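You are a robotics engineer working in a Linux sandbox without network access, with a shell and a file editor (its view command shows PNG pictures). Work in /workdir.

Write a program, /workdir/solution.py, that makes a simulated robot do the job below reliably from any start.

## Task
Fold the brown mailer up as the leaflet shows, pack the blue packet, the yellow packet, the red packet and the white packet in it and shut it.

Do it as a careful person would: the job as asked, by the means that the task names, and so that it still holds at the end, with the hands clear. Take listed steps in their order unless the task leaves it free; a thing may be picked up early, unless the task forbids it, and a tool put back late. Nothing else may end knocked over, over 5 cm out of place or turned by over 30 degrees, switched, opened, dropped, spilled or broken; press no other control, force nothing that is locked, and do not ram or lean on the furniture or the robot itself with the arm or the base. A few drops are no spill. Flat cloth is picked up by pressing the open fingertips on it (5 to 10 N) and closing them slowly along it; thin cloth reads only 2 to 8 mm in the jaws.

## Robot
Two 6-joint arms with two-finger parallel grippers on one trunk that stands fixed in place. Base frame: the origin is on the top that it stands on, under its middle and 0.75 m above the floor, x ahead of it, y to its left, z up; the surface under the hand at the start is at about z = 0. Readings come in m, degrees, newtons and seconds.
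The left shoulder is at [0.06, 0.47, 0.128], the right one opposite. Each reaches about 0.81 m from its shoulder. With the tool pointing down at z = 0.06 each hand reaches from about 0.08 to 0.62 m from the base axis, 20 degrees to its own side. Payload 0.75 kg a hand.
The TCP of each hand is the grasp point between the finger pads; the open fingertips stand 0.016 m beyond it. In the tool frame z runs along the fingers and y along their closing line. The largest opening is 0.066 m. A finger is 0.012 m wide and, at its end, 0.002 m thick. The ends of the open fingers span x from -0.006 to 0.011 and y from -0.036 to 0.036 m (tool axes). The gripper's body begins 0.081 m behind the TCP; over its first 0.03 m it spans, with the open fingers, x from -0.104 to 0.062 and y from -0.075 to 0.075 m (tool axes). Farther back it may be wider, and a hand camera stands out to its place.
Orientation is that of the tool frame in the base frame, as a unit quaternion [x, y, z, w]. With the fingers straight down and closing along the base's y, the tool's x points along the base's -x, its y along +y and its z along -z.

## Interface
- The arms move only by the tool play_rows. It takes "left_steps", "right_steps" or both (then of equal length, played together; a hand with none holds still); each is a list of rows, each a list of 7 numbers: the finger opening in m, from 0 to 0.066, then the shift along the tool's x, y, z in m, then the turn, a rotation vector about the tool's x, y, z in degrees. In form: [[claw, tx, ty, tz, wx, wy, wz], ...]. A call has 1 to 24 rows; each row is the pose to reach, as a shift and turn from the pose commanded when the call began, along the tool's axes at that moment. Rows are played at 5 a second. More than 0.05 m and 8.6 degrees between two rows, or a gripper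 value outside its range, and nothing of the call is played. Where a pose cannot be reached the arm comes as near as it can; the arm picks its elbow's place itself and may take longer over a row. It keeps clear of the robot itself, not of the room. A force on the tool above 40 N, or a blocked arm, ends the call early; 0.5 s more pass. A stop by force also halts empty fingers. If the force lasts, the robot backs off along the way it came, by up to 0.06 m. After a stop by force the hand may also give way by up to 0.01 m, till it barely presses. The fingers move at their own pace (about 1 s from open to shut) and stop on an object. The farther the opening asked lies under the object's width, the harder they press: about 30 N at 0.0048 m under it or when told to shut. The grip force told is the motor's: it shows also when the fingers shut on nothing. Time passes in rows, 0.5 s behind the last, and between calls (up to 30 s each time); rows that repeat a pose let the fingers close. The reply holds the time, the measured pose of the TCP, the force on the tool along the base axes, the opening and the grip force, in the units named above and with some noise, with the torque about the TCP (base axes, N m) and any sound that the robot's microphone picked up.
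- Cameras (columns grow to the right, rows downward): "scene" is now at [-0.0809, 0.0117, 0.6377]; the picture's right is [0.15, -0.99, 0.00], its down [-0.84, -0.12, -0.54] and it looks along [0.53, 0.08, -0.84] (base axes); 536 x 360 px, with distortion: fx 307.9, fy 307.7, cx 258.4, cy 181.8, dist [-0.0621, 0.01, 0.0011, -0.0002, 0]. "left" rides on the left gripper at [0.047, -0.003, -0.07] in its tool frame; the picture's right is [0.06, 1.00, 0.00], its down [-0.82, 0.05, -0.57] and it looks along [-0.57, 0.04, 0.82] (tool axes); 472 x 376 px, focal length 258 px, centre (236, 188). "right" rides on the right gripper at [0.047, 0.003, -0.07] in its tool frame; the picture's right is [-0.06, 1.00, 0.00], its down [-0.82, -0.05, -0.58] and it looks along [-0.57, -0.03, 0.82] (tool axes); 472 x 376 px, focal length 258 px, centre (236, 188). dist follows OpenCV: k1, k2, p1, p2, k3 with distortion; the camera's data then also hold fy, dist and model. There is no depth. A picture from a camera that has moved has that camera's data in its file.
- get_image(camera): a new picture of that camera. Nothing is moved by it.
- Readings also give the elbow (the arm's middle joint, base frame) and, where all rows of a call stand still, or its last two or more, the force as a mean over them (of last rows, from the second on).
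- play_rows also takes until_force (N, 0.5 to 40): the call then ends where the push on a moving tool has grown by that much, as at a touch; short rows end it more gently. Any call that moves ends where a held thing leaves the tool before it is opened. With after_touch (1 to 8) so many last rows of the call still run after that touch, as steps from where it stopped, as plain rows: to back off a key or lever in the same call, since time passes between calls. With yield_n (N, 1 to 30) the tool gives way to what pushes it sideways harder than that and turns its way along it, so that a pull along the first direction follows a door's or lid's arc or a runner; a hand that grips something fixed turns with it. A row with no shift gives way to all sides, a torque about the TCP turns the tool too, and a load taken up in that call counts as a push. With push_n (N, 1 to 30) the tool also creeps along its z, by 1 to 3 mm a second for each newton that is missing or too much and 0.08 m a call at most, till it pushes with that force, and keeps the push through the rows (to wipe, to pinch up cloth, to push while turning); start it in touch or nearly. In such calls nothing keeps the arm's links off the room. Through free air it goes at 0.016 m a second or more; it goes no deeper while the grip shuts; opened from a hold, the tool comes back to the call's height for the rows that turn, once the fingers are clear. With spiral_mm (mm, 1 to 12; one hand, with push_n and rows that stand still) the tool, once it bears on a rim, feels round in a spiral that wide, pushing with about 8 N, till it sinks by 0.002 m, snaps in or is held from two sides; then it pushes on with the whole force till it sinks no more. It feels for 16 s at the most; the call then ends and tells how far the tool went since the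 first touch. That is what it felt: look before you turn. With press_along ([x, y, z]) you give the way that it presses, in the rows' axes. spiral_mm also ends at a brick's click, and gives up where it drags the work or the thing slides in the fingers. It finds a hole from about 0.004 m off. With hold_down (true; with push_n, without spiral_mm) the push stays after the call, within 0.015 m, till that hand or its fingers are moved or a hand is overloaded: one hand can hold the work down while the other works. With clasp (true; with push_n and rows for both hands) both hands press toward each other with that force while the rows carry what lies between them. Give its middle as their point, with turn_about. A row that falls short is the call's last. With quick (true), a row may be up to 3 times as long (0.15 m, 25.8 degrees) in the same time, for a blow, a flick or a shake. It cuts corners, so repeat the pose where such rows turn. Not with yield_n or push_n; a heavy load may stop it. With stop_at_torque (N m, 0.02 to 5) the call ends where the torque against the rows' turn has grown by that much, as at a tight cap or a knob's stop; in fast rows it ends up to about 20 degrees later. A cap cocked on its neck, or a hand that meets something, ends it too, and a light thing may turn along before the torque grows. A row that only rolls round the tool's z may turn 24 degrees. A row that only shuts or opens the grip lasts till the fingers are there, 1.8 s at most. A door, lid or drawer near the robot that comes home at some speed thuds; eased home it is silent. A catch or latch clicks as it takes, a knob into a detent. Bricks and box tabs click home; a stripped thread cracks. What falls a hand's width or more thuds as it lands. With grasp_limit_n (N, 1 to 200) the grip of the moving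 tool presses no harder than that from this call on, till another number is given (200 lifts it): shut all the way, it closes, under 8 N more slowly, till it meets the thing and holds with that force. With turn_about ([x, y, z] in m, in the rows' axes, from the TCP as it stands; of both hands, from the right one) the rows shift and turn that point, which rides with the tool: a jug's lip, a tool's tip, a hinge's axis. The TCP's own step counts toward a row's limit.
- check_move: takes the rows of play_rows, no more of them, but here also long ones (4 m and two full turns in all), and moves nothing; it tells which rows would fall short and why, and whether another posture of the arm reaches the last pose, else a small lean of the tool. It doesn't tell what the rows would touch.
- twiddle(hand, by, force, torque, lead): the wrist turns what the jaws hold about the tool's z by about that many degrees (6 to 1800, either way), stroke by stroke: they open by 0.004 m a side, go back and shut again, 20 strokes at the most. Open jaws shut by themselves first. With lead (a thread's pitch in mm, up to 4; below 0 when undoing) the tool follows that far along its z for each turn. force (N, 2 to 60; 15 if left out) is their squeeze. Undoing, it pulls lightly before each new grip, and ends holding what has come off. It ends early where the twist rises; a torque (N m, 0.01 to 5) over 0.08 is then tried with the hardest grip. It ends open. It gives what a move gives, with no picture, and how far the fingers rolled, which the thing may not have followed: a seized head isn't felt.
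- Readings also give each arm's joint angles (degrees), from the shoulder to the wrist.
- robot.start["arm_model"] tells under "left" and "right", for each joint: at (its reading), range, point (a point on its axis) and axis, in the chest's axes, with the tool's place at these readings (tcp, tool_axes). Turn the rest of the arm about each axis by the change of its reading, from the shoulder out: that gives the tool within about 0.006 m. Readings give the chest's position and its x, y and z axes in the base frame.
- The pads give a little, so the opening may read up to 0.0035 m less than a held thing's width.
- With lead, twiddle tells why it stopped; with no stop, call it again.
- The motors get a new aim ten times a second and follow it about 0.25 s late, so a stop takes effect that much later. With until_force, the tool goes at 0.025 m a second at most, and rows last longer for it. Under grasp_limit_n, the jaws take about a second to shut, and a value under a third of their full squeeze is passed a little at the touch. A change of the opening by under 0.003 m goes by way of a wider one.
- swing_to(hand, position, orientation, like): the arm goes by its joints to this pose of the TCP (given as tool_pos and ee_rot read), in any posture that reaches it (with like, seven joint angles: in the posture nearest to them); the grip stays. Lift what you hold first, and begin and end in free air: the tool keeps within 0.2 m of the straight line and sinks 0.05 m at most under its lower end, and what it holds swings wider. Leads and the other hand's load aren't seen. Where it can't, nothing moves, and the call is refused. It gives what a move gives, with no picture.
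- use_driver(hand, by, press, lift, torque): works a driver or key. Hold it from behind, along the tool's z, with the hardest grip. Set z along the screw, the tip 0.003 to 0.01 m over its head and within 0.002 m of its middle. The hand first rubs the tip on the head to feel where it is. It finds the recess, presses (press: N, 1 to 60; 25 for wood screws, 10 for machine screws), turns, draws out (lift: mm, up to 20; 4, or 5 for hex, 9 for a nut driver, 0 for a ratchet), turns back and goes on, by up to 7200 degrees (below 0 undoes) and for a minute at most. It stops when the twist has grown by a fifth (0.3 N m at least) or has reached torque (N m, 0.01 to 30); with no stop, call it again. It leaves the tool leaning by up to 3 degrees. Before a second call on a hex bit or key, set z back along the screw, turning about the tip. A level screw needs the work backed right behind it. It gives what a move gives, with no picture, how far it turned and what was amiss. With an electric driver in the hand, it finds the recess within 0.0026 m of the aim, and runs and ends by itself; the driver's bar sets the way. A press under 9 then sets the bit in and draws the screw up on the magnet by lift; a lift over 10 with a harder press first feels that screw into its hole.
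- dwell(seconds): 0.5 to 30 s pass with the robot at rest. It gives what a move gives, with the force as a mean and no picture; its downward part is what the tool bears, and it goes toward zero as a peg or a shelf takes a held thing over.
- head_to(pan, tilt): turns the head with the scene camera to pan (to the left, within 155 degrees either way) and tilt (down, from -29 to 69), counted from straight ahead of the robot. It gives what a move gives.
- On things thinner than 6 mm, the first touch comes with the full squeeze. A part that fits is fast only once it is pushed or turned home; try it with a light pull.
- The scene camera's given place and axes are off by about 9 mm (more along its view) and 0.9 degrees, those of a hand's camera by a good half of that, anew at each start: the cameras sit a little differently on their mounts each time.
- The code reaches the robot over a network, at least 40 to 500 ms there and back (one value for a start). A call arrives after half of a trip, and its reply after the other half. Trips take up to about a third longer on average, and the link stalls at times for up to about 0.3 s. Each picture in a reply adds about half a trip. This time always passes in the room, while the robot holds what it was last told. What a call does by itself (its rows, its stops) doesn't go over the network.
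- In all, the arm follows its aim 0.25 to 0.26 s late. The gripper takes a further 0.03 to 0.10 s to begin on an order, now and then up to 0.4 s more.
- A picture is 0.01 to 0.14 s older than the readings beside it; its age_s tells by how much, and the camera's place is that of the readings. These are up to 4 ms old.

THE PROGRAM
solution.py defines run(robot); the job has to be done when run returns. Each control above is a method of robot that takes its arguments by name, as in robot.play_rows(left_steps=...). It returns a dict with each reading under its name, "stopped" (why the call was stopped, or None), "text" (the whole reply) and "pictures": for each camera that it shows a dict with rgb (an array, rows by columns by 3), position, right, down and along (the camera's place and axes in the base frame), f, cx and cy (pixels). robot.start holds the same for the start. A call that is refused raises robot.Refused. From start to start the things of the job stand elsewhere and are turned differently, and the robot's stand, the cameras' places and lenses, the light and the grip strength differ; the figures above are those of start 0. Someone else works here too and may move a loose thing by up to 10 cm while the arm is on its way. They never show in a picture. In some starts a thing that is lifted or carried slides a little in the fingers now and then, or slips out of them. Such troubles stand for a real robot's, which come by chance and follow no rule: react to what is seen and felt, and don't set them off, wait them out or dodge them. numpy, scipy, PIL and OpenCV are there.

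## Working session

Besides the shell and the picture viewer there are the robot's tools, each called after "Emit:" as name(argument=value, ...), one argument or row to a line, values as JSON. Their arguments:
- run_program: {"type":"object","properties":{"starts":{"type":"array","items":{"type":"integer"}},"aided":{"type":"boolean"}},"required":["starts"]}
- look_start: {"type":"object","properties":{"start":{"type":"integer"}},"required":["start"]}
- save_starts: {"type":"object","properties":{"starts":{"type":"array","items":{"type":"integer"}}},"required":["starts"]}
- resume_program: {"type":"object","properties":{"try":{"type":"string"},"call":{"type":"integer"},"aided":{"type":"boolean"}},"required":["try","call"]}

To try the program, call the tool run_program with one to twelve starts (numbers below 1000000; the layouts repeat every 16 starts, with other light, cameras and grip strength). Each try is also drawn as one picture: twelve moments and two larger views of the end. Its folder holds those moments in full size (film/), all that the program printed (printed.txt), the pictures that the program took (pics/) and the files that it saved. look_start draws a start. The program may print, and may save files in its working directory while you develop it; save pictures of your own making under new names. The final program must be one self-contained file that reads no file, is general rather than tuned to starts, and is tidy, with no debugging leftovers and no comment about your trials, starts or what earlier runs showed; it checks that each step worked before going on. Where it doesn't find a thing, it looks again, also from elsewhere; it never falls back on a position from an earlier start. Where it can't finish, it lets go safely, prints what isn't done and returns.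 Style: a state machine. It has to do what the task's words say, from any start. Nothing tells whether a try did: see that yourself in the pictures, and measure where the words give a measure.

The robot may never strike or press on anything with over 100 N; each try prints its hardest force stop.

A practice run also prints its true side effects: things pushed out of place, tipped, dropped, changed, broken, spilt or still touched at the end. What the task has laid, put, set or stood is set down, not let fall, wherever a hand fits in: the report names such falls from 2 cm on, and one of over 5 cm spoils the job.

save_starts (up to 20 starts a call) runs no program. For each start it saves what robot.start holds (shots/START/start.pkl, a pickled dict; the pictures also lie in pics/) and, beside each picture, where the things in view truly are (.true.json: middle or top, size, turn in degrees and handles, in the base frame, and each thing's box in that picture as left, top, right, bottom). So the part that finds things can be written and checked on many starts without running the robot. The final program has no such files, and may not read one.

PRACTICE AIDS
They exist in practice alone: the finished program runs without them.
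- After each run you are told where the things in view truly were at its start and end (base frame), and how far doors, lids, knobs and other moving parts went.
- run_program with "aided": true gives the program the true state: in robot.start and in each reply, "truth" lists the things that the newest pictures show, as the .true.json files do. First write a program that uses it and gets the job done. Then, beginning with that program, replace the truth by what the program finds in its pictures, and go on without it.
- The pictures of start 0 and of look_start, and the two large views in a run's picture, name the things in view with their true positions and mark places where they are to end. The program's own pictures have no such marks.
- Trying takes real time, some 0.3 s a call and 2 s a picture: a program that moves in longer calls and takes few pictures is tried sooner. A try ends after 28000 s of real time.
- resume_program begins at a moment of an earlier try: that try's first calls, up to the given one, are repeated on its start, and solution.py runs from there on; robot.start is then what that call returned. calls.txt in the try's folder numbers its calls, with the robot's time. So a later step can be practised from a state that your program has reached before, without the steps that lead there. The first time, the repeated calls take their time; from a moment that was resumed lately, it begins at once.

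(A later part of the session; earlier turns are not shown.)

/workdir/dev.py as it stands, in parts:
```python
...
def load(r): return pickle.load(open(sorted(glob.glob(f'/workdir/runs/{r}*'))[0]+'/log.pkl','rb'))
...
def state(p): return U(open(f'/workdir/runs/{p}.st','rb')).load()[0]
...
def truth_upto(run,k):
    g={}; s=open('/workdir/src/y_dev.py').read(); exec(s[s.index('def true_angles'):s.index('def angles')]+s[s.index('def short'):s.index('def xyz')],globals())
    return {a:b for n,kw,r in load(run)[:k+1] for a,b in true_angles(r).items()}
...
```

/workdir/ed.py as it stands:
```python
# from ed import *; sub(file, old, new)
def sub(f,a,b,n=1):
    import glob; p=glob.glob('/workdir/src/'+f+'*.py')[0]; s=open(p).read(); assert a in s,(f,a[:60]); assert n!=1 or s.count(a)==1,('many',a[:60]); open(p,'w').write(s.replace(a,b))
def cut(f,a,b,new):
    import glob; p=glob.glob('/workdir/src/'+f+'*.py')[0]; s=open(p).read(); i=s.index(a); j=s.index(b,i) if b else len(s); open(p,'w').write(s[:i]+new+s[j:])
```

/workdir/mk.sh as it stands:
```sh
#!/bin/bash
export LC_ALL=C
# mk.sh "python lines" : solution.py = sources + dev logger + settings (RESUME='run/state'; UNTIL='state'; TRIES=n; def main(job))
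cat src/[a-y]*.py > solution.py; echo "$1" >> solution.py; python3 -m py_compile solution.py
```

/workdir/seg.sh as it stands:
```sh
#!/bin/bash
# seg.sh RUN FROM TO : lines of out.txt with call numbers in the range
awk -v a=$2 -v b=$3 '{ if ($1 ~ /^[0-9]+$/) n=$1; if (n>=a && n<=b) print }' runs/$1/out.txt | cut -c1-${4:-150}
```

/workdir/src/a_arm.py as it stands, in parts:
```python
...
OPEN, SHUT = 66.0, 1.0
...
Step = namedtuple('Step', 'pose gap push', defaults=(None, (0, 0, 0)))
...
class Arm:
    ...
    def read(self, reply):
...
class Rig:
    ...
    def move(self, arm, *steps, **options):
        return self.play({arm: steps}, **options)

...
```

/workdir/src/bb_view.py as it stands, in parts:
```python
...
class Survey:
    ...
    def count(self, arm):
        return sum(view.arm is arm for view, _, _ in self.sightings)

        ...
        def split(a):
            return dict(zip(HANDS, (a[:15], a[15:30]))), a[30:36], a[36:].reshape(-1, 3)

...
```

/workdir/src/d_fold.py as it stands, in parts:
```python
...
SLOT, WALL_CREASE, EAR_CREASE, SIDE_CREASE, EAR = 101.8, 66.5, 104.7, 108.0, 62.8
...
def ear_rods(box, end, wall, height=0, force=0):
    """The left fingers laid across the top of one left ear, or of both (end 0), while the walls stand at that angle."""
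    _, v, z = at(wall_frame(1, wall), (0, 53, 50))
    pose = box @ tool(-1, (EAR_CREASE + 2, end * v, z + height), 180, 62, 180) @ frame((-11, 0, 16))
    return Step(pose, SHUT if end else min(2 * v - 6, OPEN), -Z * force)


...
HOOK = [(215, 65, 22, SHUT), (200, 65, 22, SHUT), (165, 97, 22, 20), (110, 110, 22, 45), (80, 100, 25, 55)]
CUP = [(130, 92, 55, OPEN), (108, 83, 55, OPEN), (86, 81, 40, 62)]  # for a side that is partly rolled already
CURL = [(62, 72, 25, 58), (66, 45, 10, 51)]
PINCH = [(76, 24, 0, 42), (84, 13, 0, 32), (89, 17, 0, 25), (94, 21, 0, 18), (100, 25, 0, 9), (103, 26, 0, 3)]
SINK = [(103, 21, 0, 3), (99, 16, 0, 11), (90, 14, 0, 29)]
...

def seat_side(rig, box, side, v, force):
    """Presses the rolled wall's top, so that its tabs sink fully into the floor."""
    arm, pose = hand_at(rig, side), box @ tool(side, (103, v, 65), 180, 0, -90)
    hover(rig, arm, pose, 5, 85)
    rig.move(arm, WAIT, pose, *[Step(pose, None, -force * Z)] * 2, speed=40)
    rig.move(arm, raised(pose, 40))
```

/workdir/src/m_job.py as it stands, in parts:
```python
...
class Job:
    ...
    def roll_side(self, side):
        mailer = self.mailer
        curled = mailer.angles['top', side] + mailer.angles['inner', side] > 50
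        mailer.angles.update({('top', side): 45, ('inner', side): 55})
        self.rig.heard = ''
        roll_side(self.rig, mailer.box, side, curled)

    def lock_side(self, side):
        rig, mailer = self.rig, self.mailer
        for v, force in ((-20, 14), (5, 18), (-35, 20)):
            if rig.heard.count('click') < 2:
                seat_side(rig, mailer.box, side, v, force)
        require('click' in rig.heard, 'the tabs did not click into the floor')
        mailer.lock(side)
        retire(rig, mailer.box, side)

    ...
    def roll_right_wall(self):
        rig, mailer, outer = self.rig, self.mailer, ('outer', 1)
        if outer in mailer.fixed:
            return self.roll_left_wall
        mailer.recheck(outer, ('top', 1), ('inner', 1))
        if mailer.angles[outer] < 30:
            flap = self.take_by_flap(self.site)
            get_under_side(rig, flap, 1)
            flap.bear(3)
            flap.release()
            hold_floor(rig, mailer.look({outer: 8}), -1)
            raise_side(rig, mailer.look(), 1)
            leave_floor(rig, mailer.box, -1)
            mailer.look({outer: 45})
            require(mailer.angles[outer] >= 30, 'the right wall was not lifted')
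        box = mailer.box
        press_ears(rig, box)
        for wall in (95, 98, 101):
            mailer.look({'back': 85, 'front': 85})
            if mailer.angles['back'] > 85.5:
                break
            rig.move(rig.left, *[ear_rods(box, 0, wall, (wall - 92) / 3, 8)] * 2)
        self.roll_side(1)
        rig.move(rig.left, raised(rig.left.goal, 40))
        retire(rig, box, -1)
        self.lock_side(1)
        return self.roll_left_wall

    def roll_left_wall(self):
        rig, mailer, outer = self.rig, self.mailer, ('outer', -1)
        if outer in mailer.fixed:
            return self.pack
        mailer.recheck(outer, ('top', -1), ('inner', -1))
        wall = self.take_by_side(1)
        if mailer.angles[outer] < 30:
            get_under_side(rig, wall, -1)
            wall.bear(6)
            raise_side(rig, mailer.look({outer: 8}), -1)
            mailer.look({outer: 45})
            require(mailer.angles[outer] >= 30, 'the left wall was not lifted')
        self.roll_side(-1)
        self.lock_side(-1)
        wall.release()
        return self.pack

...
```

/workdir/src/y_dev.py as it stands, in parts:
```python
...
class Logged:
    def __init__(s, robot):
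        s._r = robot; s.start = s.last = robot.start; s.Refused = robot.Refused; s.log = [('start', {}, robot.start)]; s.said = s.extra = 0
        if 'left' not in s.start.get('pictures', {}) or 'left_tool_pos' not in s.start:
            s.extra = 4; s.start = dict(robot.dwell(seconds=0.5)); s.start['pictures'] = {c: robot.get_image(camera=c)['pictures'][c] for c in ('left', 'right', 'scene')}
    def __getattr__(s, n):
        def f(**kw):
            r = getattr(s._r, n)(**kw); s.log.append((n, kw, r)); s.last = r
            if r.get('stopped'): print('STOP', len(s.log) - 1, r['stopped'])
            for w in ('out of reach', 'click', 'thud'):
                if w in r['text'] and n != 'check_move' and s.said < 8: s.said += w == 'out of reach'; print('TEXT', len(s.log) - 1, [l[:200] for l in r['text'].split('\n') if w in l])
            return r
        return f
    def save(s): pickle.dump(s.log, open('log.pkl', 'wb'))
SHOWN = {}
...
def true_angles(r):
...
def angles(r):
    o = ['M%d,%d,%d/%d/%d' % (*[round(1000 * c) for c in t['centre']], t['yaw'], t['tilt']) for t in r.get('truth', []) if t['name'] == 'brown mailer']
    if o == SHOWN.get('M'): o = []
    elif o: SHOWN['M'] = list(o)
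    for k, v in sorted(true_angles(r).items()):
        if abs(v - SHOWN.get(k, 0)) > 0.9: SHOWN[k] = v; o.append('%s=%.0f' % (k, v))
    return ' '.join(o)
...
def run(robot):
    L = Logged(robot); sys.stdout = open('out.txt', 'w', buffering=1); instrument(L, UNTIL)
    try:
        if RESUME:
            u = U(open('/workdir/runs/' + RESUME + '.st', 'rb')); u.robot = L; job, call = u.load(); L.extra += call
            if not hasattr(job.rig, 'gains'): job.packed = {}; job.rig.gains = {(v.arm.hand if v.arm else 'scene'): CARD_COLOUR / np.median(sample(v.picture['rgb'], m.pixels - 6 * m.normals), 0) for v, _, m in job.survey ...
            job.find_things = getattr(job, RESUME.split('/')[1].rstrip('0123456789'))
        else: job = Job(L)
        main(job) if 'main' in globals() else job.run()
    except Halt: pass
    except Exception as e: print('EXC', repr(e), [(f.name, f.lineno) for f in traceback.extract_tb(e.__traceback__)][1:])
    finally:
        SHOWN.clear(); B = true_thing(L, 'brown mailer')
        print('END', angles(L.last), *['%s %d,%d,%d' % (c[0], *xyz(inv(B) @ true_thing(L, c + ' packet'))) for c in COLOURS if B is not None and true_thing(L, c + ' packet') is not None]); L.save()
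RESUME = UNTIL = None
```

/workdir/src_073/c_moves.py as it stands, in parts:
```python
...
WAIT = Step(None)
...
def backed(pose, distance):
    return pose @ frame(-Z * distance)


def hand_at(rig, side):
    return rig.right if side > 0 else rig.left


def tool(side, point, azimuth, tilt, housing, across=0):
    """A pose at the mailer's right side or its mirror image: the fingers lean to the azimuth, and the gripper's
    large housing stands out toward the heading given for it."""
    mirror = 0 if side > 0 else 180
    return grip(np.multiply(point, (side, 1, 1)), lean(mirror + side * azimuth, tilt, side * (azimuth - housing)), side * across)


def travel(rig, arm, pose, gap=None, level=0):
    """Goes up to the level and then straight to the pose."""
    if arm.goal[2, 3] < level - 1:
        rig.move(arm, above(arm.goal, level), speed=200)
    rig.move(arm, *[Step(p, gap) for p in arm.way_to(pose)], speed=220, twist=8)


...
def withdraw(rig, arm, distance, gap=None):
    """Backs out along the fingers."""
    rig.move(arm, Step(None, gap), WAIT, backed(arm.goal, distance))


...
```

```bash
cd /workdir && for r in 075_start{0,6,7,8,11} 073_start{1,4,13}; do echo -n "$r: "; grep LOOK runs/$r/out.txt | awk '{print $7}' | awk -F, 'NR%2==1 && NR<40 {printf "%.0f,%.0f ", $1,$2}'; echo; done; cat > t2.py <<'E'
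exec(open('dev.py').read())
for r in '075_start0 075_start6 075_start7 075_start8 075_start11 073_start1 073_start4 073_start13'.split():
    j=state(r+'/raise_back_wall'); g=j.rig; print(r,'head',g.head_error,'n',[j.survey.count(a) for a in (None,g.left,g.right)])
    for a in g.arms.values(): print('   ',a.offsets,a.shift,a.mount_error)
E
python3 t2.py; sed -n 60,180p src/a_arm.py
```

```text
075_start0: -0,-6 -0,-5 0,-4 -2,-5 -1,-5 -1,-5 -2,-5 -2,-5 -2,-6 -2,-5 -2,-5 -2,-5 -2,-5 -2,-5 -2,-5 -2,-6 -1,-5 -1,-5 -1,-5 -1,-5 
075_start6: -2,4 -1,3 -1,4 -1,4 -0,4 -1,5 -1,5 -2,4 -1,4 -1,4 -1,4 -1,4 -1,5 -1,3 -1,3 -2,4 -1,4 -2,5 -1,5 
075_start7: -8,-2 -8,-3 -10,-2 -8,-1 -8,-1 -9,-1 -8,-1 -9,-1 -9,-1 -8,-1 -8,-1 -8,-1 -8,-1 -9,-1 -8,-1 -8,-1 -9,0 
075_start8: -3,2 -3,2 -3,2 -3,2 -3,3 -4,3 -4,3 -4,3 -4,3 -4,3 -4,4 -3,3 -4,3 -4,3 -4,4 -4,2 -4,2 -4,4 
075_start11: 1,-1 2,-2 1,-1 2,1 2,2 2,1 2,2 1,1 2,1 2,1 2,1 2,0 2,1 2,1 2,1 2,2 2,2 
073_start1: 2,-1 1,-1 1,-0 0,-1 0,-1 -0,-2 -1,-1 -1,-1 -1,-1 -0,-0 -0,-0 -1,-1 -1,-1 -1,-1 -1,-0 -0,-1 -0,-1 -1,-1 -1,-0 -1,-0 
073_start4: -3,0 -2,-1 -4,-1 -2,1 -2,-0 -5,-0 -5,-0 -5,-0 -5,-0 -4,-1 -4,-0 -4,-1 -3,-1 -3,-1 -4,-2 -4,0 -4,0 -3,-0 -4,-0 -3,-0 
073_start13: 0,-0 1,-0 1,-0 1,0 0,0 -0,0 0,-0 0,-1 0,0 1,-1 1,-1 0,-1 1,-1 1,-1 0,-0 1,0 0,-0 0,-0 0,-0 1,0 
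075_start0 head [ -1.7  -0.2 -29.3  -0.3   0.2   1.3] n [4, 12, 12]
    [ 0.2 -0.1 -0.  -3.  -1.3 -0.5] [-0.2 -0.4  0. ] [ 1.1 -2.5  1.6  0.3  0.1 -0.1]
    [-0.2  0.2  0.3 -2.5  2.2  1.7] [ 0.4  0.3 -0. ] [ 3.4  0.1 -2.9  0.3 -0.1  0. ]
075_start6 head [-3.5  0.6  8.4  0.7 -0.2  0.3] n [5, 12, 11]
    [-0.4  0.2  0.3  2.3 -0.1  1.8] [-0.2  1.1  0.4] [-3.1  0.2 -1.3  0.2  0.4  0.4]
    [-2.3 -0.6  0.5  7.1  0.2  0.5] [ 0.3 -1.4 -0.1] [-3.3  3.5 17.  -0.5  0.1 -0.1]
075_start7 head [  2.4   3.5 -17.    0.1   0.3  -0.2] n [5, 12, 12]
    [ 1.3 -0.2  0.3 -2.7  2.6  1.3] [ 0.3  0.4 -0.6] [ 0.   0.4 -7.4  0.1 -0.1 -0.3]
    [ 0.7 -0.8  1.  -0.3 -0.2 -0.2] [-0.1 -0.1  0.6] [ 1.5  4.1  0.4 -0.1  0.   0.3]
075_start8 head [-0.2 -1.1 -0.7 -0.3  0.3 -0.6] n [5, 12, 12]
    [-1.   0.2 -0.1  3.8  1.   0. ] [-0.  -1.3 -0.3] [ 2.  -0.8 12.3  0.3  0.1 -0.2]
    [ 0.2 -0.2  0.2 -0.1 -0.2 -4.8] [-0.   1.3 -0.5] [-5.2 -5.5 -1.8 -0.6 -0.1  0.3]
075_start11 head [ 2.8  8.  -4.1 -1.1  0.5 -0.7] n [4, 12, 12]
    [ 1.1 -0.3  0.2 -1.   0.5 -1.6] [ 0.6 -0.3 -0.3] [ 2.6  0.5  3.5 -0.1  0.2 -0.2]
    [ 2.   0.2  0.1 -4.  -3.2  0.3] [-0.1  0.8  0.3] [4.1 3.5 6.  0.1 0.4 0.5]
073_start1 head [-0.7 -1.4 -0.5 -1.1 -0.7  0.4] n [5, 12, 12]
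    [-0.2  0.2  0.1 -0.4 -1.4 -4.2] [-0.2  0.   0.2] [-1.1  2.5  0.3  0.3  0.1  0.2]
    [-1.7 -0.6  0.5  3.3  1.5  0.3] [ 0.1 -0.1  0.3] [-2.2 -0.2  3.1 -0.   0.1  0.2]
073_start4 head [-4.6  6.8  7.8 -0.4 -0.3 -0.8] n [5, 11, 12]
    [ 0.5 -0.   0.2 -0.9  0.5  2. ] [ 0.5 -0.2 -0.6] [-0.6  1.2  3.5 -0.4 -0.1  0.1]
    [-0.2 -0.4  0.7 -0.1  0.8  1. ] [0.1 0.1 0.6] [ 2.7 -4.  -7.4  0.1  0.4  0.5]
073_start13 head [  0.1  -2.  -26.6   0.4   0.1  -0.6] n [4, 12, 12]
    [ 0.3 -0.3  0.2 -1.3 -0.9  5.1] [ 0.1  1.7 -0.4] [-1.9  1.6  9.1 -0.2  0.2  0.4]
    [-0.3 -0.1 -0.1  0.6 -0.  -4.3] [-0.1 -1.7  0.4] [-0.2  1.3 -0.9  0.2  0.3  0.5]

def turn_of(T):
    return Rotation.from_matrix(T[:3, :3]).as_rotvec(degrees=True)


def blend(A, B, t):
    T = A @ frame(turn=turn_of(inv(A) @ B) * t)
    T[:3, 3] = A[:3, 3] + (B[:3, 3] - A[:3, 3]) * t
    return T


# ---------------------------------------------------------------- arms

UPPER_ARM, FOREARM, WRIST_TO_TIP, TCP_TO_TIP, ELBOW_CRANK = 305.9, 300.0, 215.7, 16.0, 11.22
SHOULDER = {'left': np.array([60, 470, 128.]), 'right': np.array([60, -470, 128.])}
MIRROR = {'left': np.array([-1, 1, 1, -1, 1, -1]), 'right': np.ones(6)}
STIFFNESS = np.array([1150, 5000, 4500, 1300, 1800, 400.])  # N mm per degree
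OPEN, SHUT = 66.0, 1.0

# A pose is that of the point midway between the fingertips; push is the force to exert there.
Step = namedtuple('Step', 'pose gap push', defaults=(None, (0, 0, 0)))


def links(hand, q):
    """Frames after each joint; the last one is that of the fingertips."""
    waist = frame(SHOULDER[hand], Z * q[0])
    upper = waist @ rot(Y, q[1] + ELBOW_CRANK)
    fore = upper @ frame(Z * UPPER_ARM, Y * (q[2] - ELBOW_CRANK - 90))
    roll = fore @ frame(X * FOREARM, X * q[3])
    pitch = roll @ rot(Y, q[4])
    return waist, upper, fore, roll, pitch, pitch @ frame(X * WRIST_TO_TIP, X * q[5]) @ rot(Y, 90)


def forward(hand, q):
    return links(hand, q)[-1]


def inverse(hand, T):
    """Joint angles for a pose, elbow up and wrist bent down; None beyond reach."""
    w = at(T, -Z * WRIST_TO_TIP) - SHOULDER[hand]
    a, b, d = UPPER_ARM, FOREARM, np.linalg.norm(w)
    if d > a + b - 0.5:
        return None
    lean = np.arctan2(np.hypot(w[0], w[1]), w[2]) - np.arccos((a * a + d * d - b * b) / (2 * a * d))
    shoulder = np.degrees(lean) - ELBOW_CRANK
    elbow = 180 + ELBOW_CRANK - np.degrees(np.arccos((a * a + b * b - d * d) / (2 * a * b)))
    W = (rot(Z, heading(w)) @ rot(Y, shoulder + elbow - 90)).T @ T @ rot(Y, -90)
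    wrist = np.arctan2(W[1, 0], -W[2, 0]), np.arccos(np.clip(W[0, 0], -1, 1)), np.arctan2(W[0, 1], W[0, 2])
    return np.array([heading(w), shoulder, elbow, *np.degrees(wrist)])


def joint_axes(hand, q):
    """Each joint's axis, and the fingertips' velocity per radian of it."""
    frames = links(hand, q)
    axes = np.array([F[:3, k] for F, k in zip(frames, (2, 1, 1, 0, 1, 2))])
    return axes, np.cross(axes, frames[-1][:3, 3] - [F[:3, 3] for F in frames])


def droop(hand, q, way):
    """How far each joint rests from its aim, by gravity and by friction against the way it moves."""
    axes, _ = joint_axes(hand, q)
    tool = axes @ np.cross(axes[5], -Z)
    upper, fore = sin(q[1] + ELBOW_CRANK), cos(q[1] + q[2] - 90)
    rising = np.array([-.14, -.78 + .28 * upper + .87 * fore, -.49 + .58 * fore + .05 * tool[2],
                       -.18 + .51 * tool[3], -.23 + .17 * tool[4], -.24])
    falling = np.array([.14, .27 + 1.45 * upper + .8 * fore + .29 * tool[1], .03 + .98 * fore + .09 * tool[2],
                        .18 + .51 * tool[3], .23 + .17 * tool[4], .24])
    return (rising + falling) / 2 + way * (rising - falling) / 2


def rows_between(A, B, stride, twist):
    change = inv(A) @ B
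    return int(max(np.linalg.norm(change[:3, 3]) / stride, np.linalg.norm(turn_of(change)) / twist)) + 1


class Trouble(Exception):
    """A step did not work out."""


class Arm:
    """One arm: its calibration, where it is, and the pose that the robot was last told."""

    def __init__(self, hand, reply):
        self.hand = hand
        self.load = None  # while it holds a packet: where that lay, and the hold on it
        self.offsets, self.shift, self.mount_error = np.zeros(6), np.zeros(3), np.zeros(6)
        self.read(reply)
        self.gap = min(self.width + 0.1, OPEN)
        self.mount = inv(self.reported) @ camera_frame(reply['pictures'][hand])
        self.resync()

    def read(self, reply):
        h = self.hand
        self.reported = frame(1000 * np.array(reply[h + '_tool_pos']),
                              Rotation.from_quat(reply[h + '_ee_rot']).as_rotvec(degrees=True)) @ frame(Z * TCP_TO_TIP)
        self.q = np.delete(reply[h + '_joint angles'], 2) * MIRROR[h]
        rest = self.reported[:3, 3] - forward(h, self.q)[:3, 3]
        self.q += np.degrees(np.linalg.pinv(joint_axes(h, self.q)[1].T) @ rest)
        self.force = np.array(reply.get(h + '_mean force', reply[h + '_force']))
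        self.width = 1000 * reply[h + '_grip_width']

    def resync(self):
        self.told, self.way = self.reported, np.zeros(6)
        self.goal, self.goal_q, self.push = self.pose, self.q.copy(), np.zeros(3)

    def true_pose(self, q):
        return frame(self.shift) @ forward(self.hand, q + self.offsets)

    def joints_for(self, pose):
        q = inverse(self.hand, frame(-self.shift) @ pose)
        return None if q is None else q - self.offsets

    def reaches(self, pose):
        q = self.joints_for(pose)
        return q is not None and np.all(q > [-170, -100, 32, -170, 12, -168]) and np.all(q < [170, 67, 174, 170, 122, 168])

    @property
    def pose(self):
        return self.true_pose(self.q)

    @property
```

```bash
cd /workdir && for r in 075_start{0,6,7,8,11} 073_start{1,4,13}; do echo "$r"; grep -E " \.roll_side " runs/$r/out.txt | head -6 | cut -c1-140| sed 's/.roll_side //'; done
```

```text
075_start0
325  r e2,2,3 F-4,-11,2 w50.7 bw=87 rbe=89 rfe=89 riw=16 row=88 rwt=98
326  r e-0,-0,0 F4,12,-3 w8.5 M239,89,4/-89/2 riw=107 row=90 rwt=73
327  r e1,-1,-3 F-2,-6,1 w29.2 M239,89,2/-89/0 fw=89 lfe=78 riw=102 rwt=77
355  l e1,-1,0 F-3,4,2 w51.4 M227,84,2/-90/0 lbe=90 lfe=90 liw=30 low=90 lwt=88
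356  l e-0,3,-3 F1,-3,-10 w8.9 M227,86,5/-90/2 bw=85 liw=109 lwt=71 rwt=81
357  l e1,2,-2 F1,-2,5 w28.5 M228,85,2/-90/0 liw=106 lwt=73
075_start6
380  r e2,1,4 F-3,-11,3 w51.5 lfe=79 rbe=90 riw=16 row=89 rwt=98
381  r e0,1,2 F2,7,-7 w9.6 M235,80,6/-89/2 lbe=91 lfe=81 low=3 riw=110 row=90 rwt=69
382  r e0,-0,-2 F0,4,5 w28.8 M235,80,2/-89/0 lbe=89 lfe=78 low=1 riw=103 rwt=77
410  l e1,-3,2 F-3,8,2 w51.2 lbe=90 lfe=90 liw=28 low=90 lwt=88
411  l e-1,1,-3 F1,-3,-11 w8.6 M227,78,5/-90/2 liw=110 lwt=70 riw=98 rwt=82
412  l e-0,-1,1 F1,-3,6 w28.5 M227,78,2/-90/0 liw=95 low=89 lwt=71
075_start7
342  r e3,1,3 F-4,-10,2 w51.0 bw=87 rbe=89 rfe=90 riw=17 row=89 rwt=98
343  r e-1,1,1 F4,10,-5 w13.0 M257,87,6/-90/2 lbe=90 lfe=79 low=3 riw=104 rwt=71
344  r e1,-1,-1 F-0,1,5 w28.8 M257,87,2/-90/0 lbe=88 lfe=76 low=1 riw=104
380  r e38,-10,2 F0,-1,3 w62.0 M266,89,2/-84/0 bw=84 fw=85 lbe=91 lfe=79 rbe=92 rfe=95 riw=84 row=57 rwt=28
408  r e1,-2,0 F-4,-8,0 w51.5 rbe=89 rfe=89 riw=80 row=85 rwt=43
411  r e-1,-2,-0 F-1,-2,-2 w44.5 riw=91 rwt=47
075_start8
363  r e1,2,4 F-2,-7,3 w51.0 M248,83,2/-89/0 fw=91 lfe=81 riw=49 row=90 rwt=69
364  r e-1,-1,-2 F0,6,-10 w8.7 M248,83,6/-90/2 lbe=90 lfe=83 low=2 rfe=90 riw=112
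365  r e-1,1,-1 F-4,-7,3 w29.1 M248,83,2/-90/0 lbe=88 lfe=80 low=1 riw=104 rwt=63
401  r e38,-13,3 F0,1,3 w63.3 M253,72,3/-84/1 bw=82 fw=85 lbe=90 lfe=74 low=1 rbe=111 rfe=111 riw=93 row=54 rwt=25
424  r e1,-1,1 F-5,-12,0 w51.5 bw=87 lbe=88 rbe=90 riw=89 row=82 rwt=38
427  r e-1,-1,1 F-4,-9,-1 w44.5 riw=101 row=86
075_start11
295  r e1,2,4 F-1,-4,4 w51.4 fw=91 rbe=90 rfe=90 riw=49 row=90 rwt=68
296  r e-1,-1,-4 F1,8,-9 w8.4 M246,83,6/-91/2 low=2 riw=111
297  r e-0,1,-1 F1,3,4 w28.7 M246,82,2/-91/0 lbe=88 lfe=80 low=1 riw=103 rwt=65
333  r e45,-9,7 F1,-0,2 w62.2 M257,78,4/-82/2 bw=88 fw=81 lbe=90 lfe=70 rbe=109 rfe=106 riw=95 row=60 rwt=18
361  r e0,0,0 F3,2,-0 w61.5 M278,70,2/-75/0 lbe=68 lfe=67 rbe=86 riw=76 row=66 rwt=24
073_start1
302  r e2,2,3 F-3,-10,1 w51.0 rbe=91 rfe=90 riw=21 row=90 rwt=94
303  r e-0,-2,-3 F2,9,-8 w8.6 M244,83,3/-89/1 lbe=90 rbe=90 riw=108 rwt=72
304  r e-0,-1,-2 F-0,1,4 w29.1 M244,83,2/-89/0 riw=104 rwt=75
330  l e1,-3,1 F-4,7,1 w51.5 lbe=90 lfe=90 liw=28 low=90 lwt=89
331  l e-2,1,-3 F1,-5,-10 w8.6 M245,82,4/-89/2 liw=110 lwt=70 rwt=81
332  l e-0,1,-1 F0,-2,5 w28.9 M245,82,2/-89/0 liw=106 lwt=73
073_start4
319  r e0,2,3 F-4,-10,3 w51.2 rbe=90 rfe=90 riw=14 row=90 rwt=99
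320  r e-1,-1,0 F3,8,-7 w8.7 M251,85,4/-89/1 low=2 riw=110 rwt=70
321  r e1,-2,-2 F-2,-4,3 w29.4 M251,85,2/-89/0 riw=102 rwt=77
347  l e1,-1,2 F-4,7,2 w51.0 M252,80,2/-89/0 bw=85 lbe=90 lfe=90 liw=28 low=90 lwt=90
348  l e-1,1,-2 F2,-5,-9 w8.4 M251,83,4/-89/2 liw=110 lwt=70
349  l e1,1,-1 F1,-2,4 w28.6 M251,82,2/-89/0 liw=106 lwt=73
073_start13
322  r e1,2,3 F-3,-6,4 w51.5 M247,85,2/-89/0 rbe=90 riw=17 row=89 rwt=98
323  r e-1,-1,0 F1,6,-8 w8.4 M246,85,4/-89/1 riw=110 row=90 rwt=70
324  r e1,-1,0 F0,2,5 w29.1 M247,85,2/-89/0 lfe=78 riw=102 rwt=77
350  l e1,-1,1 F-4,7,2 w51.0 M246,83,2/-89/0 lbe=92 lfe=92 liw=31 low=90 lwt=88
351  l e-1,3,-2 F1,-4,-11 w8.4 M245,86,5/-89/2 lbe=90 lfe=90 liw=110 lwt=70 rwt=82
352  l e1,1,0 F1,-1,5 w28.6 M246,86,2/-89/0 liw=106 lwt=72
```

```bash
cd /workdir && python3 - <<'E'
from ed import *
cut('y_',"        if 'left' not in s.start.get","    def __getattr__","        s.queue = []\n")
sub('y_',"r = getattr(s._r, n)(**kw); s.log","r = s.replayed(n) if s.queue else getattr(s._r, n)(**kw); s.log")
sub('y_',"    def save(s)","    def replayed(s, n): m, kw, r = s.queue.pop(0); assert m == n, (m, n); s.queue or print('LIVE'); return r\n    def save(s)")
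sub('y_',"job, call = u.load(); L.extra += call\n","job, call = u.load()\n            old = pickle.load(open('/workdir/runs/' + RESUME.split('/')[0] + '/log.pkl', 'rb')); L.log = old[:call + 1]; L.last = L.log[-1][2]; L.queue = old[call + 1:UPTO + 1]\n")
sub('y_',"RESUME = UNTIL = None","RESUME = UNTIL = None; UPTO = 0")
E
sed -n 5,16p src/y_dev.py | cut -c1-120; cat src/b_model.py
```

```text
class Logged:
    def __init__(s, robot):
        s._r = robot; s.start = s.last = robot.start; s.Refused = robot.Refused; s.log = [('start', {}, robot.start)]; s
        s.queue = []
    def __getattr__(s, n):
        def f(**kw):
            r = s.replayed(n) if s.queue else getattr(s._r, n)(**kw); s.log.append((n, kw, r)); s.last = r
            if r.get('stopped'): print('STOP', len(s.log) - 1, r['stopped'])
            for w in ('out of reach', 'click', 'thud'):
                if w in r['text'] and n != 'check_move' and s.said < 8: s.said += w == 'out of reach'; print('TEXT', len
            return r
        return f


# ---------------------------------------------------------------- the mailer
# Its frame: origin under the middle of the floor, x to the right wall, y to the lid.
# side is 1 for its right and -1 for its left; end is 1 for its back and -1 for its front.

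CARD = 3.0
Panel = namedtuple('Panel', 'parent pivot axis outline')


def mailer_panels():
    def both(half):
        return half + [(-x, y) for x, y in half[::-1]]

    panels = {
        'floor': Panel(None, None, None, both([(108, -66.5), (108, 66.5)])),
        'front': Panel('floor', -66.5 * Y, -X, both([(4, -119), (9, -123), (11, -129.3), (104, -129.3), (104, -66.5)])),
        'back': Panel('floor', 66.5 * Y, X, both([(104, 66.5), (104, 129.4)])),
        'lid': Panel('back', 129.4 * Y, X, both([(96.8, 129.4), (96.8, 259)])),
        'flap': Panel('lid', 259 * Y, X, both([(93, 259), (93, 298), (87.7, 310.7), (75, 316)]))}
    ear = [(104.7, 69.5), (167.5, 73), (167.5, 114), (143, 126), (104.7, 128)]
    for side in (1, -1):
        for name, parent, outline in (
                ('front ear', 'front', [(x, -y) for x, y in ear]), ('back ear', 'back', ear),
                ('outer', 'floor', [(108, -67.5), (171, -67.5), (171, 67.5), (108, 67.5)]),
                ('top', ('outer', side), [(171, -64.2), (177.7, -64), (177.7, 64), (171, 64.2)]),
                ('inner', ('top', side), [(177.7, -64), (239, -61.3), (239, 61.3), (177.7, 64)]),
                ('wing', 'lid', [(96.8, 134), (114, 140), (132, 156), (152, 188), (152, 235), (96.8, 252.5)])):
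            panels[name, side] = Panel(parent, side * outline[0][0] * X, -side * Y, [(side * x, y) for x, y in outline])
    return panels


PANELS = mailer_panels()


def panel_frames(box, angles):
    """For each panel, the frame that takes its points in the flat blank to where they are."""
    frames = {'floor': box}
    for name, panel in list(PANELS.items())[1:]:
        pivot = panel.pivot + Z * CARD / 2
        frames[name] = frames[panel.parent] @ frame(pivot, panel.axis * angles.get(name, 0)) @ frame(-pivot)
    return frames
```

```bash
cd /workdir && cat > t2.py <<'E'
exec(open('dev.py').read()); import re
for r in '075_start0 075_start6 075_start7 075_start8 075_start11 073_start1 073_start4 073_start13'.split():
    LOG=load(r); truth_upto(r,0); ks=[(int(l.split()[0]),l.split()[2]) for l in open('runs/%s/out.txt'%r) if ' .roll_side ' in l][:6 if r[9:] not in ('7','8','11') else 3]; A={}; o=[]
    for k,(n,kw,x) in enumerate(LOG):
        A.update(true_angles(x))
        for kk,h in ks:
            if kk==k: o.append('%d/%d %.1f+%.1f+%.1f'%(A['bw'],A['fw'],A[h+'ow'],A[h+'wt'],A[h+'iw']))
    print(r[9:],'R',*o[:3],sep=' | '); o[3:] and print('  L',*o[3:],sep=' | ')
E
python3 t2.py; ./mk.sh "TRIES=1; RESUME='075_start6/roll_left_wall'; UPTO=411; UNTIL='pack'
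def roll_side(rig, box, side, curled):
    def fingers(u, z, tilt, gap):
        return Step(box @ tool(side, (u, -4, z), 180, tilt, -90, -gap / 2), gap)
    arm = hand_at(rig, side)
    path = [fingers(*p) for p in (CUP if curled else HOOK) + CURL]
    travel(rig, arm, backed(path[0].pose, 50), path[0].gap, 110)
    rig.move(arm, *path, speed=80, twist=4)
    rig.move(arm, *[fingers(*p) for p in PINCH], WAIT, speed=25, twist=4)
    for z,g in ((21,3),(18,7),(16,11),(15,15),(15,19),(14,23),(14,29)):
        rig.move(arm, fingers(104.5-g/2,z,0,g), WAIT, speed=25); A=true_angles(rig.robot.last); print('   ',[A.get(k) for k in ('low','lwt','liw')])
    withdraw(rig, arm, 75)
"
```

```text
0 | R | 87/88 88.0+98.5+16.1 | 87/88 89.9+72.7+107.4 | 87/89 89.7+77.3+101.9
  L | 84/84 90.2+88.2+30.3 | 85/85 89.9+70.9+109.2 | 85/85 89.8+72.7+106.3
6 | R | 87/86 88.7+97.9+15.5 | 87/86 89.9+69.3+109.5 | 87/86 89.7+76.6+102.6
  L | 84/84 90.4+88.0+28.4 | 85/85 89.9+70.0+110.0 | 85/85 88.9+71.1+95.3
7 | R | 87/90 88.7+98.1+17.3 | 87/89 89.5+71.0+103.5 | 87/90 89.6+70.6+104.4
8 | R | 87/91 90.0+68.8+48.6 | 87/91 90.0+68.3+111.7 | 87/91 89.2+63.3+103.5
11 | R | 87/91 90.0+68.4+48.9 | 87/91 90.0+68.6+111.4 | 87/91 89.4+64.8+102.6
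1 | R | 85/88 89.5+93.9+21.1 | 85/88 89.9+72.2+107.9 | 85/88 89.7+75.3+103.8
  L | 85/85 89.9+89.2+28.2 | 85/85 89.9+70.3+109.8 | 85/85 89.8+72.6+106.4
4 | R | 88/91 90.4+99.3+14.0 | 88/91 90.0+70.3+109.8 | 88/91 89.7+77.4+101.8
  L | 85/87 90.3+90.1+28.3 | 85/87 90.0+70.2+109.9 | 85/87 89.8+73.0+106.1
13 | R | 87/89 89.0+98.3+16.8 | 87/89 90.0+70.2+109.9 | 87/89 89.7+77.4+101.8
  L | 84/84 90.3+87.9+30.9 | 84/85 89.9+70.0+110.1 | 85/85 89.8+72.5+106.5
```

Emit:
resume_program(
  try="075_start6",
  call=411,
  aided=true,
)

```text
start 6: the program ran to its end; ended at 1166 s after 17 calls; force stops 2, the hardest at 48 N; side effects: none; picture: runs/076_start6/film.png
truly, at the start (base frame, m): brown mailer middle [0.096, 0.266, 0.002], turned -92.0 degrees; blue packet middle [0.499, 0.289, 0.008], turned 32.0 degrees; brown mailer inside top [0.1, 0.266, 0.003], turned -92.0 degrees; yellow packet middle [0.257, 0.033, 0.008], turned -13.0 degrees; red packet middle [0.455, 0.384, 0.008], turned -107.0 degrees; white packet middle [0.227, -0.085, 0.008], turned -3.0 degrees; leaflet middle [0.494, -0.56, 0.133], turned -90.0 degrees; large grey hook middle [0.301, -0.376, 0.005], turned -10.0 degrees; white neck cover middle [0.275, -0.26, 0.007], turned -78.0 degrees; brown mailer left lid wing middle [0.297, 0.379, 0.002], turned to 0.0 degrees (shut 90.0, open 0.0); black grip pad middle [0.195, -0.305, 0.004], turned -105.0 degrees; brown mailer tuck flap middle [0.383, 0.254, 0.002], turned to -0.0 degrees (shut 90.0, open 0.0); brown mailer lid middle [0.29, 0.258, 0.002], turned to -0.0 degrees (shut 90.0, open 0.0); brown mailer left back ear middle [0.198, 0.397, 0.002], turned to 0.0 degrees (shut 90.0, open 0.0); wide steel spring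 middle [0.2, -0.235, 0.01], turned -70.0 degrees; teal dryer arm middle [0.475, 0.548, 0.008], turned -173.0 degrees
truly, at the end (base frame, m): brown mailer middle [0.227, 0.078, 0.002], turned -91.0 degrees; blue packet middle [0.499, 0.289, 0.008], turned 32.0 degrees; brown mailer inside top [0.231, 0.078, 0.003], turned -91.0 degrees; yellow packet middle [0.437, 0.485, 0.008], turned 3.0 degrees; red packet middle [0.35, 0.451, 0.008], turned 177.0 degrees; white packet middle [0.492, 0.418, 0.008], turned 29.0 degrees; white neck cover middle [0.275, -0.26, 0.007], turned -78.0 degrees; wide steel spring middle [0.2, -0.235, 0.01], turned -70.0 degrees; brown mailer right lid wing middle [0.306, -0.043, 0.13], turned to 0.1 degrees (shut 90.0, open 0.0); black grip pad middle [0.195, -0.305, 0.004], turned -105.0 degrees; large grey hook middle [0.301, -0.376, 0.005], turned -10.0 degrees; brown mailer left lid wing middle [0.308, 0.198, 0.13], turned to 0.8 degrees (shut 90.0, open 0.0); brown mailer right wall top middle [0.226, -0.027, 0.065], turned to 81.3 degrees (shut 90.0, open 0.0); white hanger lever middle [0.094, -0.216, 0.004], turned -85.0 degrees; blue hanger jaw middle [0.074, -0.293, 0.012], turned -96.0 degrees; brown mailer right outer wall middle [0.226, -0.03, 0.033], turned to 89.6 degrees (shut 90.0, open 0.0)
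truly, parts that move: brown mailer left lid wing turns from 90 (shut) to 0 (open) degrees: 0 at the start, 0 to 1.2 on the way, 0.8 at the end; brown mailer tuck flap turns from 90 (shut) to 0 (open) degrees: -0 at the start, -1.6 to 1.4 on the way, -0.5 at the end; brown mailer lid turns from 90 (shut) to 0 (open) degrees: -0 at the start, -0.8 to 0.7 on the way, -0.7 at the end; brown mailer left back ear turns from 90 (shut) to 0 (open) degrees: 0 at the start, 0 to 169.6 on the way, 89.5 at the end; brown mailer left outer wall turns from 90 (shut) to 0 (open) degrees: 0 at the start, 0 to 90.4 on the way, 89.6 at the end; brown mailer back wall turns from 90 (shut) to 0 (open) degrees: -0 at the start, -3.3 to 140.6 on the way, 84.6 at the end; brown mailer right lid wing turns from 90 (shut) to 0 (open) degrees: 0 at the start, -2.7 to 0.2 on the way, 0.1 at the end; brown mailer right back ear turns from 90 (shut) to 0 (open) degrees: 0 at the start, -31.7 to 164.1 on the way, 89.5 at the end
```

```bash
cd /workdir && cat > live.sh <<'E'
#!/bin/bash
awk '/^LIVE/,0' runs/$(ls runs | tail -1)/out.txt | grep -vE "${1:-travel|retire|hover}" | head -${2:-60} | cut -c1-150; grep EXC runs/$(ls runs | tail -1)/out.txt
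E
chmod +x live.sh; ./live.sh
```

```text
LIVE
411  .roll_side l e-1,1,-3 F1,-3,-11 w8.6 M227,78,5/-90/2 liw=110 lwt=70 riw=98 rwt=82
412  .roll_side l e0,2,-1 F-0,1,4 w8.6 M228,79,3/-91/1
    [89.9, None, None]
413  .roll_side l e0,2,-1 F1,-0,7 w8.6 M228,78,2/-91/0
    [90.0, None, None]
414  .roll_side l e0,1,-1 F2,-2,4 w11.2 M227,78,2/-91/0
    [89.8, None, None]
415  .roll_side l e0,1,-1 F-0,0,3 w15.4 
    [89.8, None, None]
416  .roll_side l e-0,2,-1 F-1,2,3 w19.2 
    [89.8, None, None]
417  .roll_side l e-0,2,-1 F-0,3,4 w23.0 
    [89.8, None, None]
418  .roll_side l e0,1,-2 F0,-0,3 w29.1 
    [89.8, None, None]
419  .withdraw<roll_side l e1,2,-0 F-0,-2,-6 w29.1 
TEXT 422 ['heard: click, click']
422  .seat_side l e1,-1,1 F2,-3,25 w5.1 
423  .seat_side l e1,-0,-1 F1,-1,-7 w5.1 
426  .withdraw<release r e1,1,3 F2,3,-7 w40.3 
428 STATE pack call 428 M227,78,2/-91/0 bw=85 rbe=90 row=90 rwt=81
END M227,78,2/-91/0 bw=85 rbe=90 row=90 rwt=81 b -215,268,123 y -410,202,94 r -375,116,-92 w -344,259,120
```

```bash
cd /workdir && ./seg.sh 075_start8 386 404 250 | grep -v "hover"; ./seg.sh 075_start6 428 446 250 | grep -v "hover\|retire"
```

```text
388  .press_ears l e-1,2,-1 F3,-1,-8 w0.0 fw=78
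389  .press_ears l e-2,-1,-1 F1,-0,-9 w0.0 bw=73 lbe=86
390  .press_ears l e-1,-1,2 F-1,1,12 w29.1 bw=78 lbe=88 lfe=76
391  .press_ears l e-0,-1,2 F0,1,20 w20.4 bw=81 fw=83
392 LOOK roll_right_wall q247 240,76,-88 err -3.7,2.0,0.2 rfe=90(70) rwt=65(35) riw=29(55) lfe=89(76)
393  .roll_right_wall l e-0,-1,3 F-5,3,21 w19.3 
394 LOOK roll_right_wall q247 240,77,-88 err -3.7,2.1,0.2 rfe=90(70) rwt=66(35) riw=29(55) lfe=89(77)
395  .roll_right_wall l e0,-1,1 F-2,2,20 w10.4 bw=86 fw=89
396 LOOK roll_right_wall q245 240,77,-88 err -3.5,2.2,0.2 rfe=90(70) rwt=66(35) riw=29(55) lfe=89(76)
398  .travel<roll_side r e1,-1,-2 F3,-0,5 w66.1 lfe=75
TEXT 399 ['right hand out of reach, approached as far as the arm can: row 9 (row 9: joint 6 at its end (1 is at the shoulder); short by 0.004 m and 3.0 degrees)']
STOP 401 stopped (right hand): the arm was blocked (hand on something outside); the commanded pose is now the measured one
401  .roll_side r e38,-13,3 F0,1,3 w63.3 M253,72,3/-84/1 bw=82 fw=85 lbe=90 lfe=74 low=1 rbe=111 rfe=111 riw=93 row=54 rwt=25
roll right wall: a pose was out of reach
402  .withdraw<let_go r e20,-7,2 F6,9,-2 w66.1 M253,71,2/-84/0 bw=72 lbe=87 lfe=72 rfe=89 riw=62 row=50 rwt=23
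403  .retire r e22,-6,4 F5,10,-1 w66.1 
TEXT 404 ['right hand out of reach, approached as far as the arm can: row 1 (row 1: joint 6 at its end (1 is at the shoulder); short by 0.006 m and 3.0 degrees)']
429  .withdraw<let_go l e-2,-1,0 F2,-1,-6 w24.6 
431 STATE roll_left_wall2 call 431 M227,79,2/-90/0 liw=59 lwt=48 rwt=82
432 LOOK recheck q205 225,81,-90 err -1.4,3.0,-0.3
433  .travel<__init__ r e1,0,1 F-2,-13,-2 w36.5 bw=86 fw=86 rbe=90 rfe=90 riw=98 row=90
434  .__init__<hold_side r e1,-1,-2 F-0,2,6 w8.3 M227,77,2/-90/0 riw=98
435 LOOK bring q204 225,81,-90 err -1.5,4.9,-0.4
437  .travel<roll_side l e0,-1,1 F2,2,5 w65.6 low=40
TEXT 438 ['left hand out of reach, approached as far as the arm can: row 11 (row 11: joint 6 at its end (1 is at the shoulder); short by 0.005 m and 3.0 degrees)']
STOP 439 stopped (left hand): the force on the tool passed its limit at 40 N (the readings are from after the stop); the commanded pose is now the measured one
440  .roll_side l e44,19,1 F2,-3,4 w65.9 M233,78,2/-94/0 bw=87 fw=87 lbe=85 lfe=85 liw=68 low=49 lwt=50
roll left wall: a pose was out of reach
441  .withdraw<let_go r e-0,2,2 F0,2,-7 w28.5 M233,77,2/-94/0 riw=97
444  .withdraw<let_go l e19,10,1 F1,-2,-7 w65.9 liw=59 low=48 lwt=48
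TEXT 446 ['left hand out of reach, approached as far as the arm can: row 3 (row 3: joint 6 at its end (1 is at the shoulder); short by 0.007 m and 7.0 degrees)']
```

```bash
cd /workdir && python3 - <<'E'
from ed import *
cut('d_',"CUP = ","CURL = ","CUP = [(150, 85, 25, OPEN), (110, 78, 25, OPEN), (80, 76, 25, OPEN)]  # for a side that is partly rolled already\n")
cut('d_',"SINK = ","def seat_side",'''SINK = [(EAR_CREASE - gap / 2, z, 0, gap) for z, gap in ((21, 3), (18, 7), (16, 11), (15, 15), (15, 19), (14, 23), (14, 29))]


def astride_side(box, side, u, z, tilt, gap):
    return Step(box @ tool(side, (u, -4, z), 180, tilt, -90, -gap / 2), gap)


def curl_side(rig, box, side, curled):
    """Stands the outer wall up and rolls the inner one over the ears."""
    arm = hand_at(rig, side)
    path = [astride_side(box, side, *p) for p in (CUP if curled else HOOK) + CURL]
    travel(rig, arm, backed(path[0].pose, 50), path[0].gap, 110)
    rig.move(arm, *path, speed=80, twist=4)


def pinch_side(rig, box, side):
    """Pinches the inner wall against the outer one, then lets its tabs come back slowly till the slots catch them."""
    arm = hand_at(rig, side)
    for path in [PINCH] + 4 * [REPINCH]:
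        rig.move(arm, *[astride_side(box, side, *p) for p in path], WAIT, speed=25, twist=4)
        if arm.width < 10:
            break
    rig.move(arm, *[astride_side(box, side, *p) for p in SINK for _ in range(4)], speed=25)
    withdraw(rig, arm, 75)


''')
sub('d_',"SINK = ","REPINCH = [(97, 16, 0, 15), (94, 9, 0, 21), (100, 11, 0, 9), (103, 15, 0, 3), (103, 19, 0, 3)]\nSINK = ")
cut('m_',"    def roll_side(","    def lock_side",'''    def curl_side(self, side):
        mailer = self.mailer
        curled = mailer.angles['top', side] + mailer.angles['inner', side] > 50
        mailer.angles.update({('top', side): 45, ('inner', side): 55})
        self.rig.heard = ''
        curl_side(self.rig, mailer.box, side, curled)

''')
sub('m_',"        self.roll_side(1)\n","""        self.curl_side(1)
        rig.move(rig.left, *[ear_rods(box, 0, 92, 0, 6)] * 2, speed=30)
        pinch_side(rig, mailer.box, 1)
""")
sub('m_',"        self.roll_side(-1)\n","        self.curl_side(-1)\n        pinch_side(rig, mailer.box, -1)\n")
sub('y_',"s.queue or print('LIVE'); return r","s.queue or (print('LIVE'), s._r.get_image(camera='scene')); return r")
E
./mk.sh "TRIES=1; RESUME='075_start8/roll_right_wall'; UPTO=363; UNTIL='roll_left_wall'"; ./seg.sh 075_start8 355 361
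```

```text
355  .press_ears l e-1,-1,1 F1,-1,12 w29.7 bw=79 fw=83 lbe=89 lfe=81
356  .press_ears l e-1,-1,1 F-1,2,20 w20.7 bw=83 fw=87
357 LOOK roll_right_wall q226 244,85,-89 err -3.9,3.0,0.7 lfe=89(81)
358  .roll_right_wall l e-1,-2,3 F-5,0,21 w19.6 
359 LOOK roll_right_wall q219 244,86,-89 err -3.5,3.5,0.8 lfe=89(82)
360  .roll_right_wall l e-0,-1,1 F1,1,19 w12.3 bw=87 fw=92 lbe=88 lfe=80
361 LOOK roll_right_wall q233 244,86,-89 err -3.8,3.6,0.7 lfe=89(80)
```

Emit:
resume_program(
  try="075_start8",
  call=363,
  aided=true,
)

```text
start 8: the program ran to its end; ended at 1033 s after 24 calls; force stops 0; side effects: none; picture: runs/077_start8/film.png
truly, at the start (base frame, m): brown mailer middle [0.185, 0.199, 0.002], turned 97.0 degrees; blue packet middle [0.505, 0.399, 0.008], turned -85.0 degrees; brown mailer inside top [0.181, 0.198, 0.003], turned 97.0 degrees; yellow packet middle [0.167, -0.12, 0.008], turned 136.0 degrees; red packet middle [0.362, 0.032, 0.008], turned 59.0 degrees; white packet middle [0.31, -0.111, 0.008], turned 47.0 degrees; leaflet middle [0.494, -0.56, 0.133], turned -90.0 degrees; large grey hook middle [0.301, -0.376, 0.005], turned -10.0 degrees; white neck cover middle [0.275, -0.26, 0.007], turned -78.0 degrees; brown mailer front wall middle [0.282, 0.211, 0.002], turned to 0.0 degrees (shut 90.0, open 0.0); brown mailer right front ear middle [0.264, 0.345, 0.002], turned to -0.0 degrees (shut 90.0, open 0.0); black grip pad middle [0.195, -0.305, 0.004], turned -105.0 degrees; white hanger frame middle [0.157, -0.56, 0.01], turned -90.0 degrees; small grey hook middle [0.28, -0.708, 0.006], turned 10.0 degrees; brown mailer right outer wall middle [0.168, 0.338, 0.002], turned to 0.0 degrees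 (shut 90.0, open 0.0); brown mailer right wall top middle [0.163, 0.372, 0.002], turned to 0.0 degrees (shut 90.0, open 0.0)
truly, at the end (base frame, m): brown mailer middle [0.222, 0.076, 0.002], turned -89.0 degrees; blue packet middle [0.505, 0.399, 0.008], turned -85.0 degrees; brown mailer inside top [0.226, 0.076, 0.003], turned -89.0 degrees; yellow packet middle [0.369, 0.563, 0.008], turned 52.0 degrees; red packet middle [0.44, 0.469, 0.008], turned 0.0 degrees; white packet middle [0.345, 0.451, 0.008], turned 32.0 degrees; white neck cover middle [0.275, -0.26, 0.007], turned -78.0 degrees; wide steel spring middle [0.2, -0.235, 0.01], turned -70.0 degrees; black grip pad middle [0.195, -0.305, 0.004], turned -105.0 degrees; brown mailer right lid wing middle [0.329, -0.042, 0.125], turned to 0.3 degrees (shut 90.0, open 0.0); large grey hook middle [0.301, -0.376, 0.005], turned -10.0 degrees; brown mailer right wall top middle [0.224, -0.071, 0.055], turned to 39.8 degrees (shut 90.0, open 0.0); brown mailer left lid wing middle [0.324, 0.199, 0.125], turned to 0.6 degrees (shut 90.0, open 0.0); brown mailer right inner wall middle [0.224, -0.041, 0.067], turned to 71.1 degrees (shut 90.0, open 0.0); brown mailer left inner wall middle [0.217, 0.285, 0.003], turned to 1.1 degrees (shut 90.0, open 0.0); white hanger lever middle [0.094, -0.216, 0.004], turned -85.0 degrees
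truly, parts that move: brown mailer front wall turns from 90 (shut) to 0 (open) degrees: 0 at the start, 0 to 144.8 on the way, 77.8 at the end; brown mailer right front ear turns from 90 (shut) to 0 (open) degrees: -0 at the start, -35.6 to 171.7 on the way, 86.4 at the end; brown mailer right outer wall turns from 90 (shut) to 0 (open) degrees: 0 at the start, 0 to 90 on the way, 90 at the end; brown mailer right wall top turns from 90 (shut) to 0 (open) degrees: 0 at the start, 0 to 68.8 on the way, 39.8 at the end; brown mailer right inner wall turns from 90 (shut) to 0 (open) degrees: 0 at the start, 0 to 121.5 on the way, 71.1 at the end; brown mailer right back ear turns from 90 (shut) to 0 (open) degrees: 0 at the start, -30.4 to 169.3 on the way, 90 at the end; brown mailer left front ear turns from 90 (shut) to 0 (open) degrees: -0 at the start, -20.9 to 171.7 on the way, 74.9 at the end; brown mailer left outer wall turns from 90 (shut) to 0 (open) degrees: 0 at the start, 0 to 8 on the way, 0.5 at the end
```

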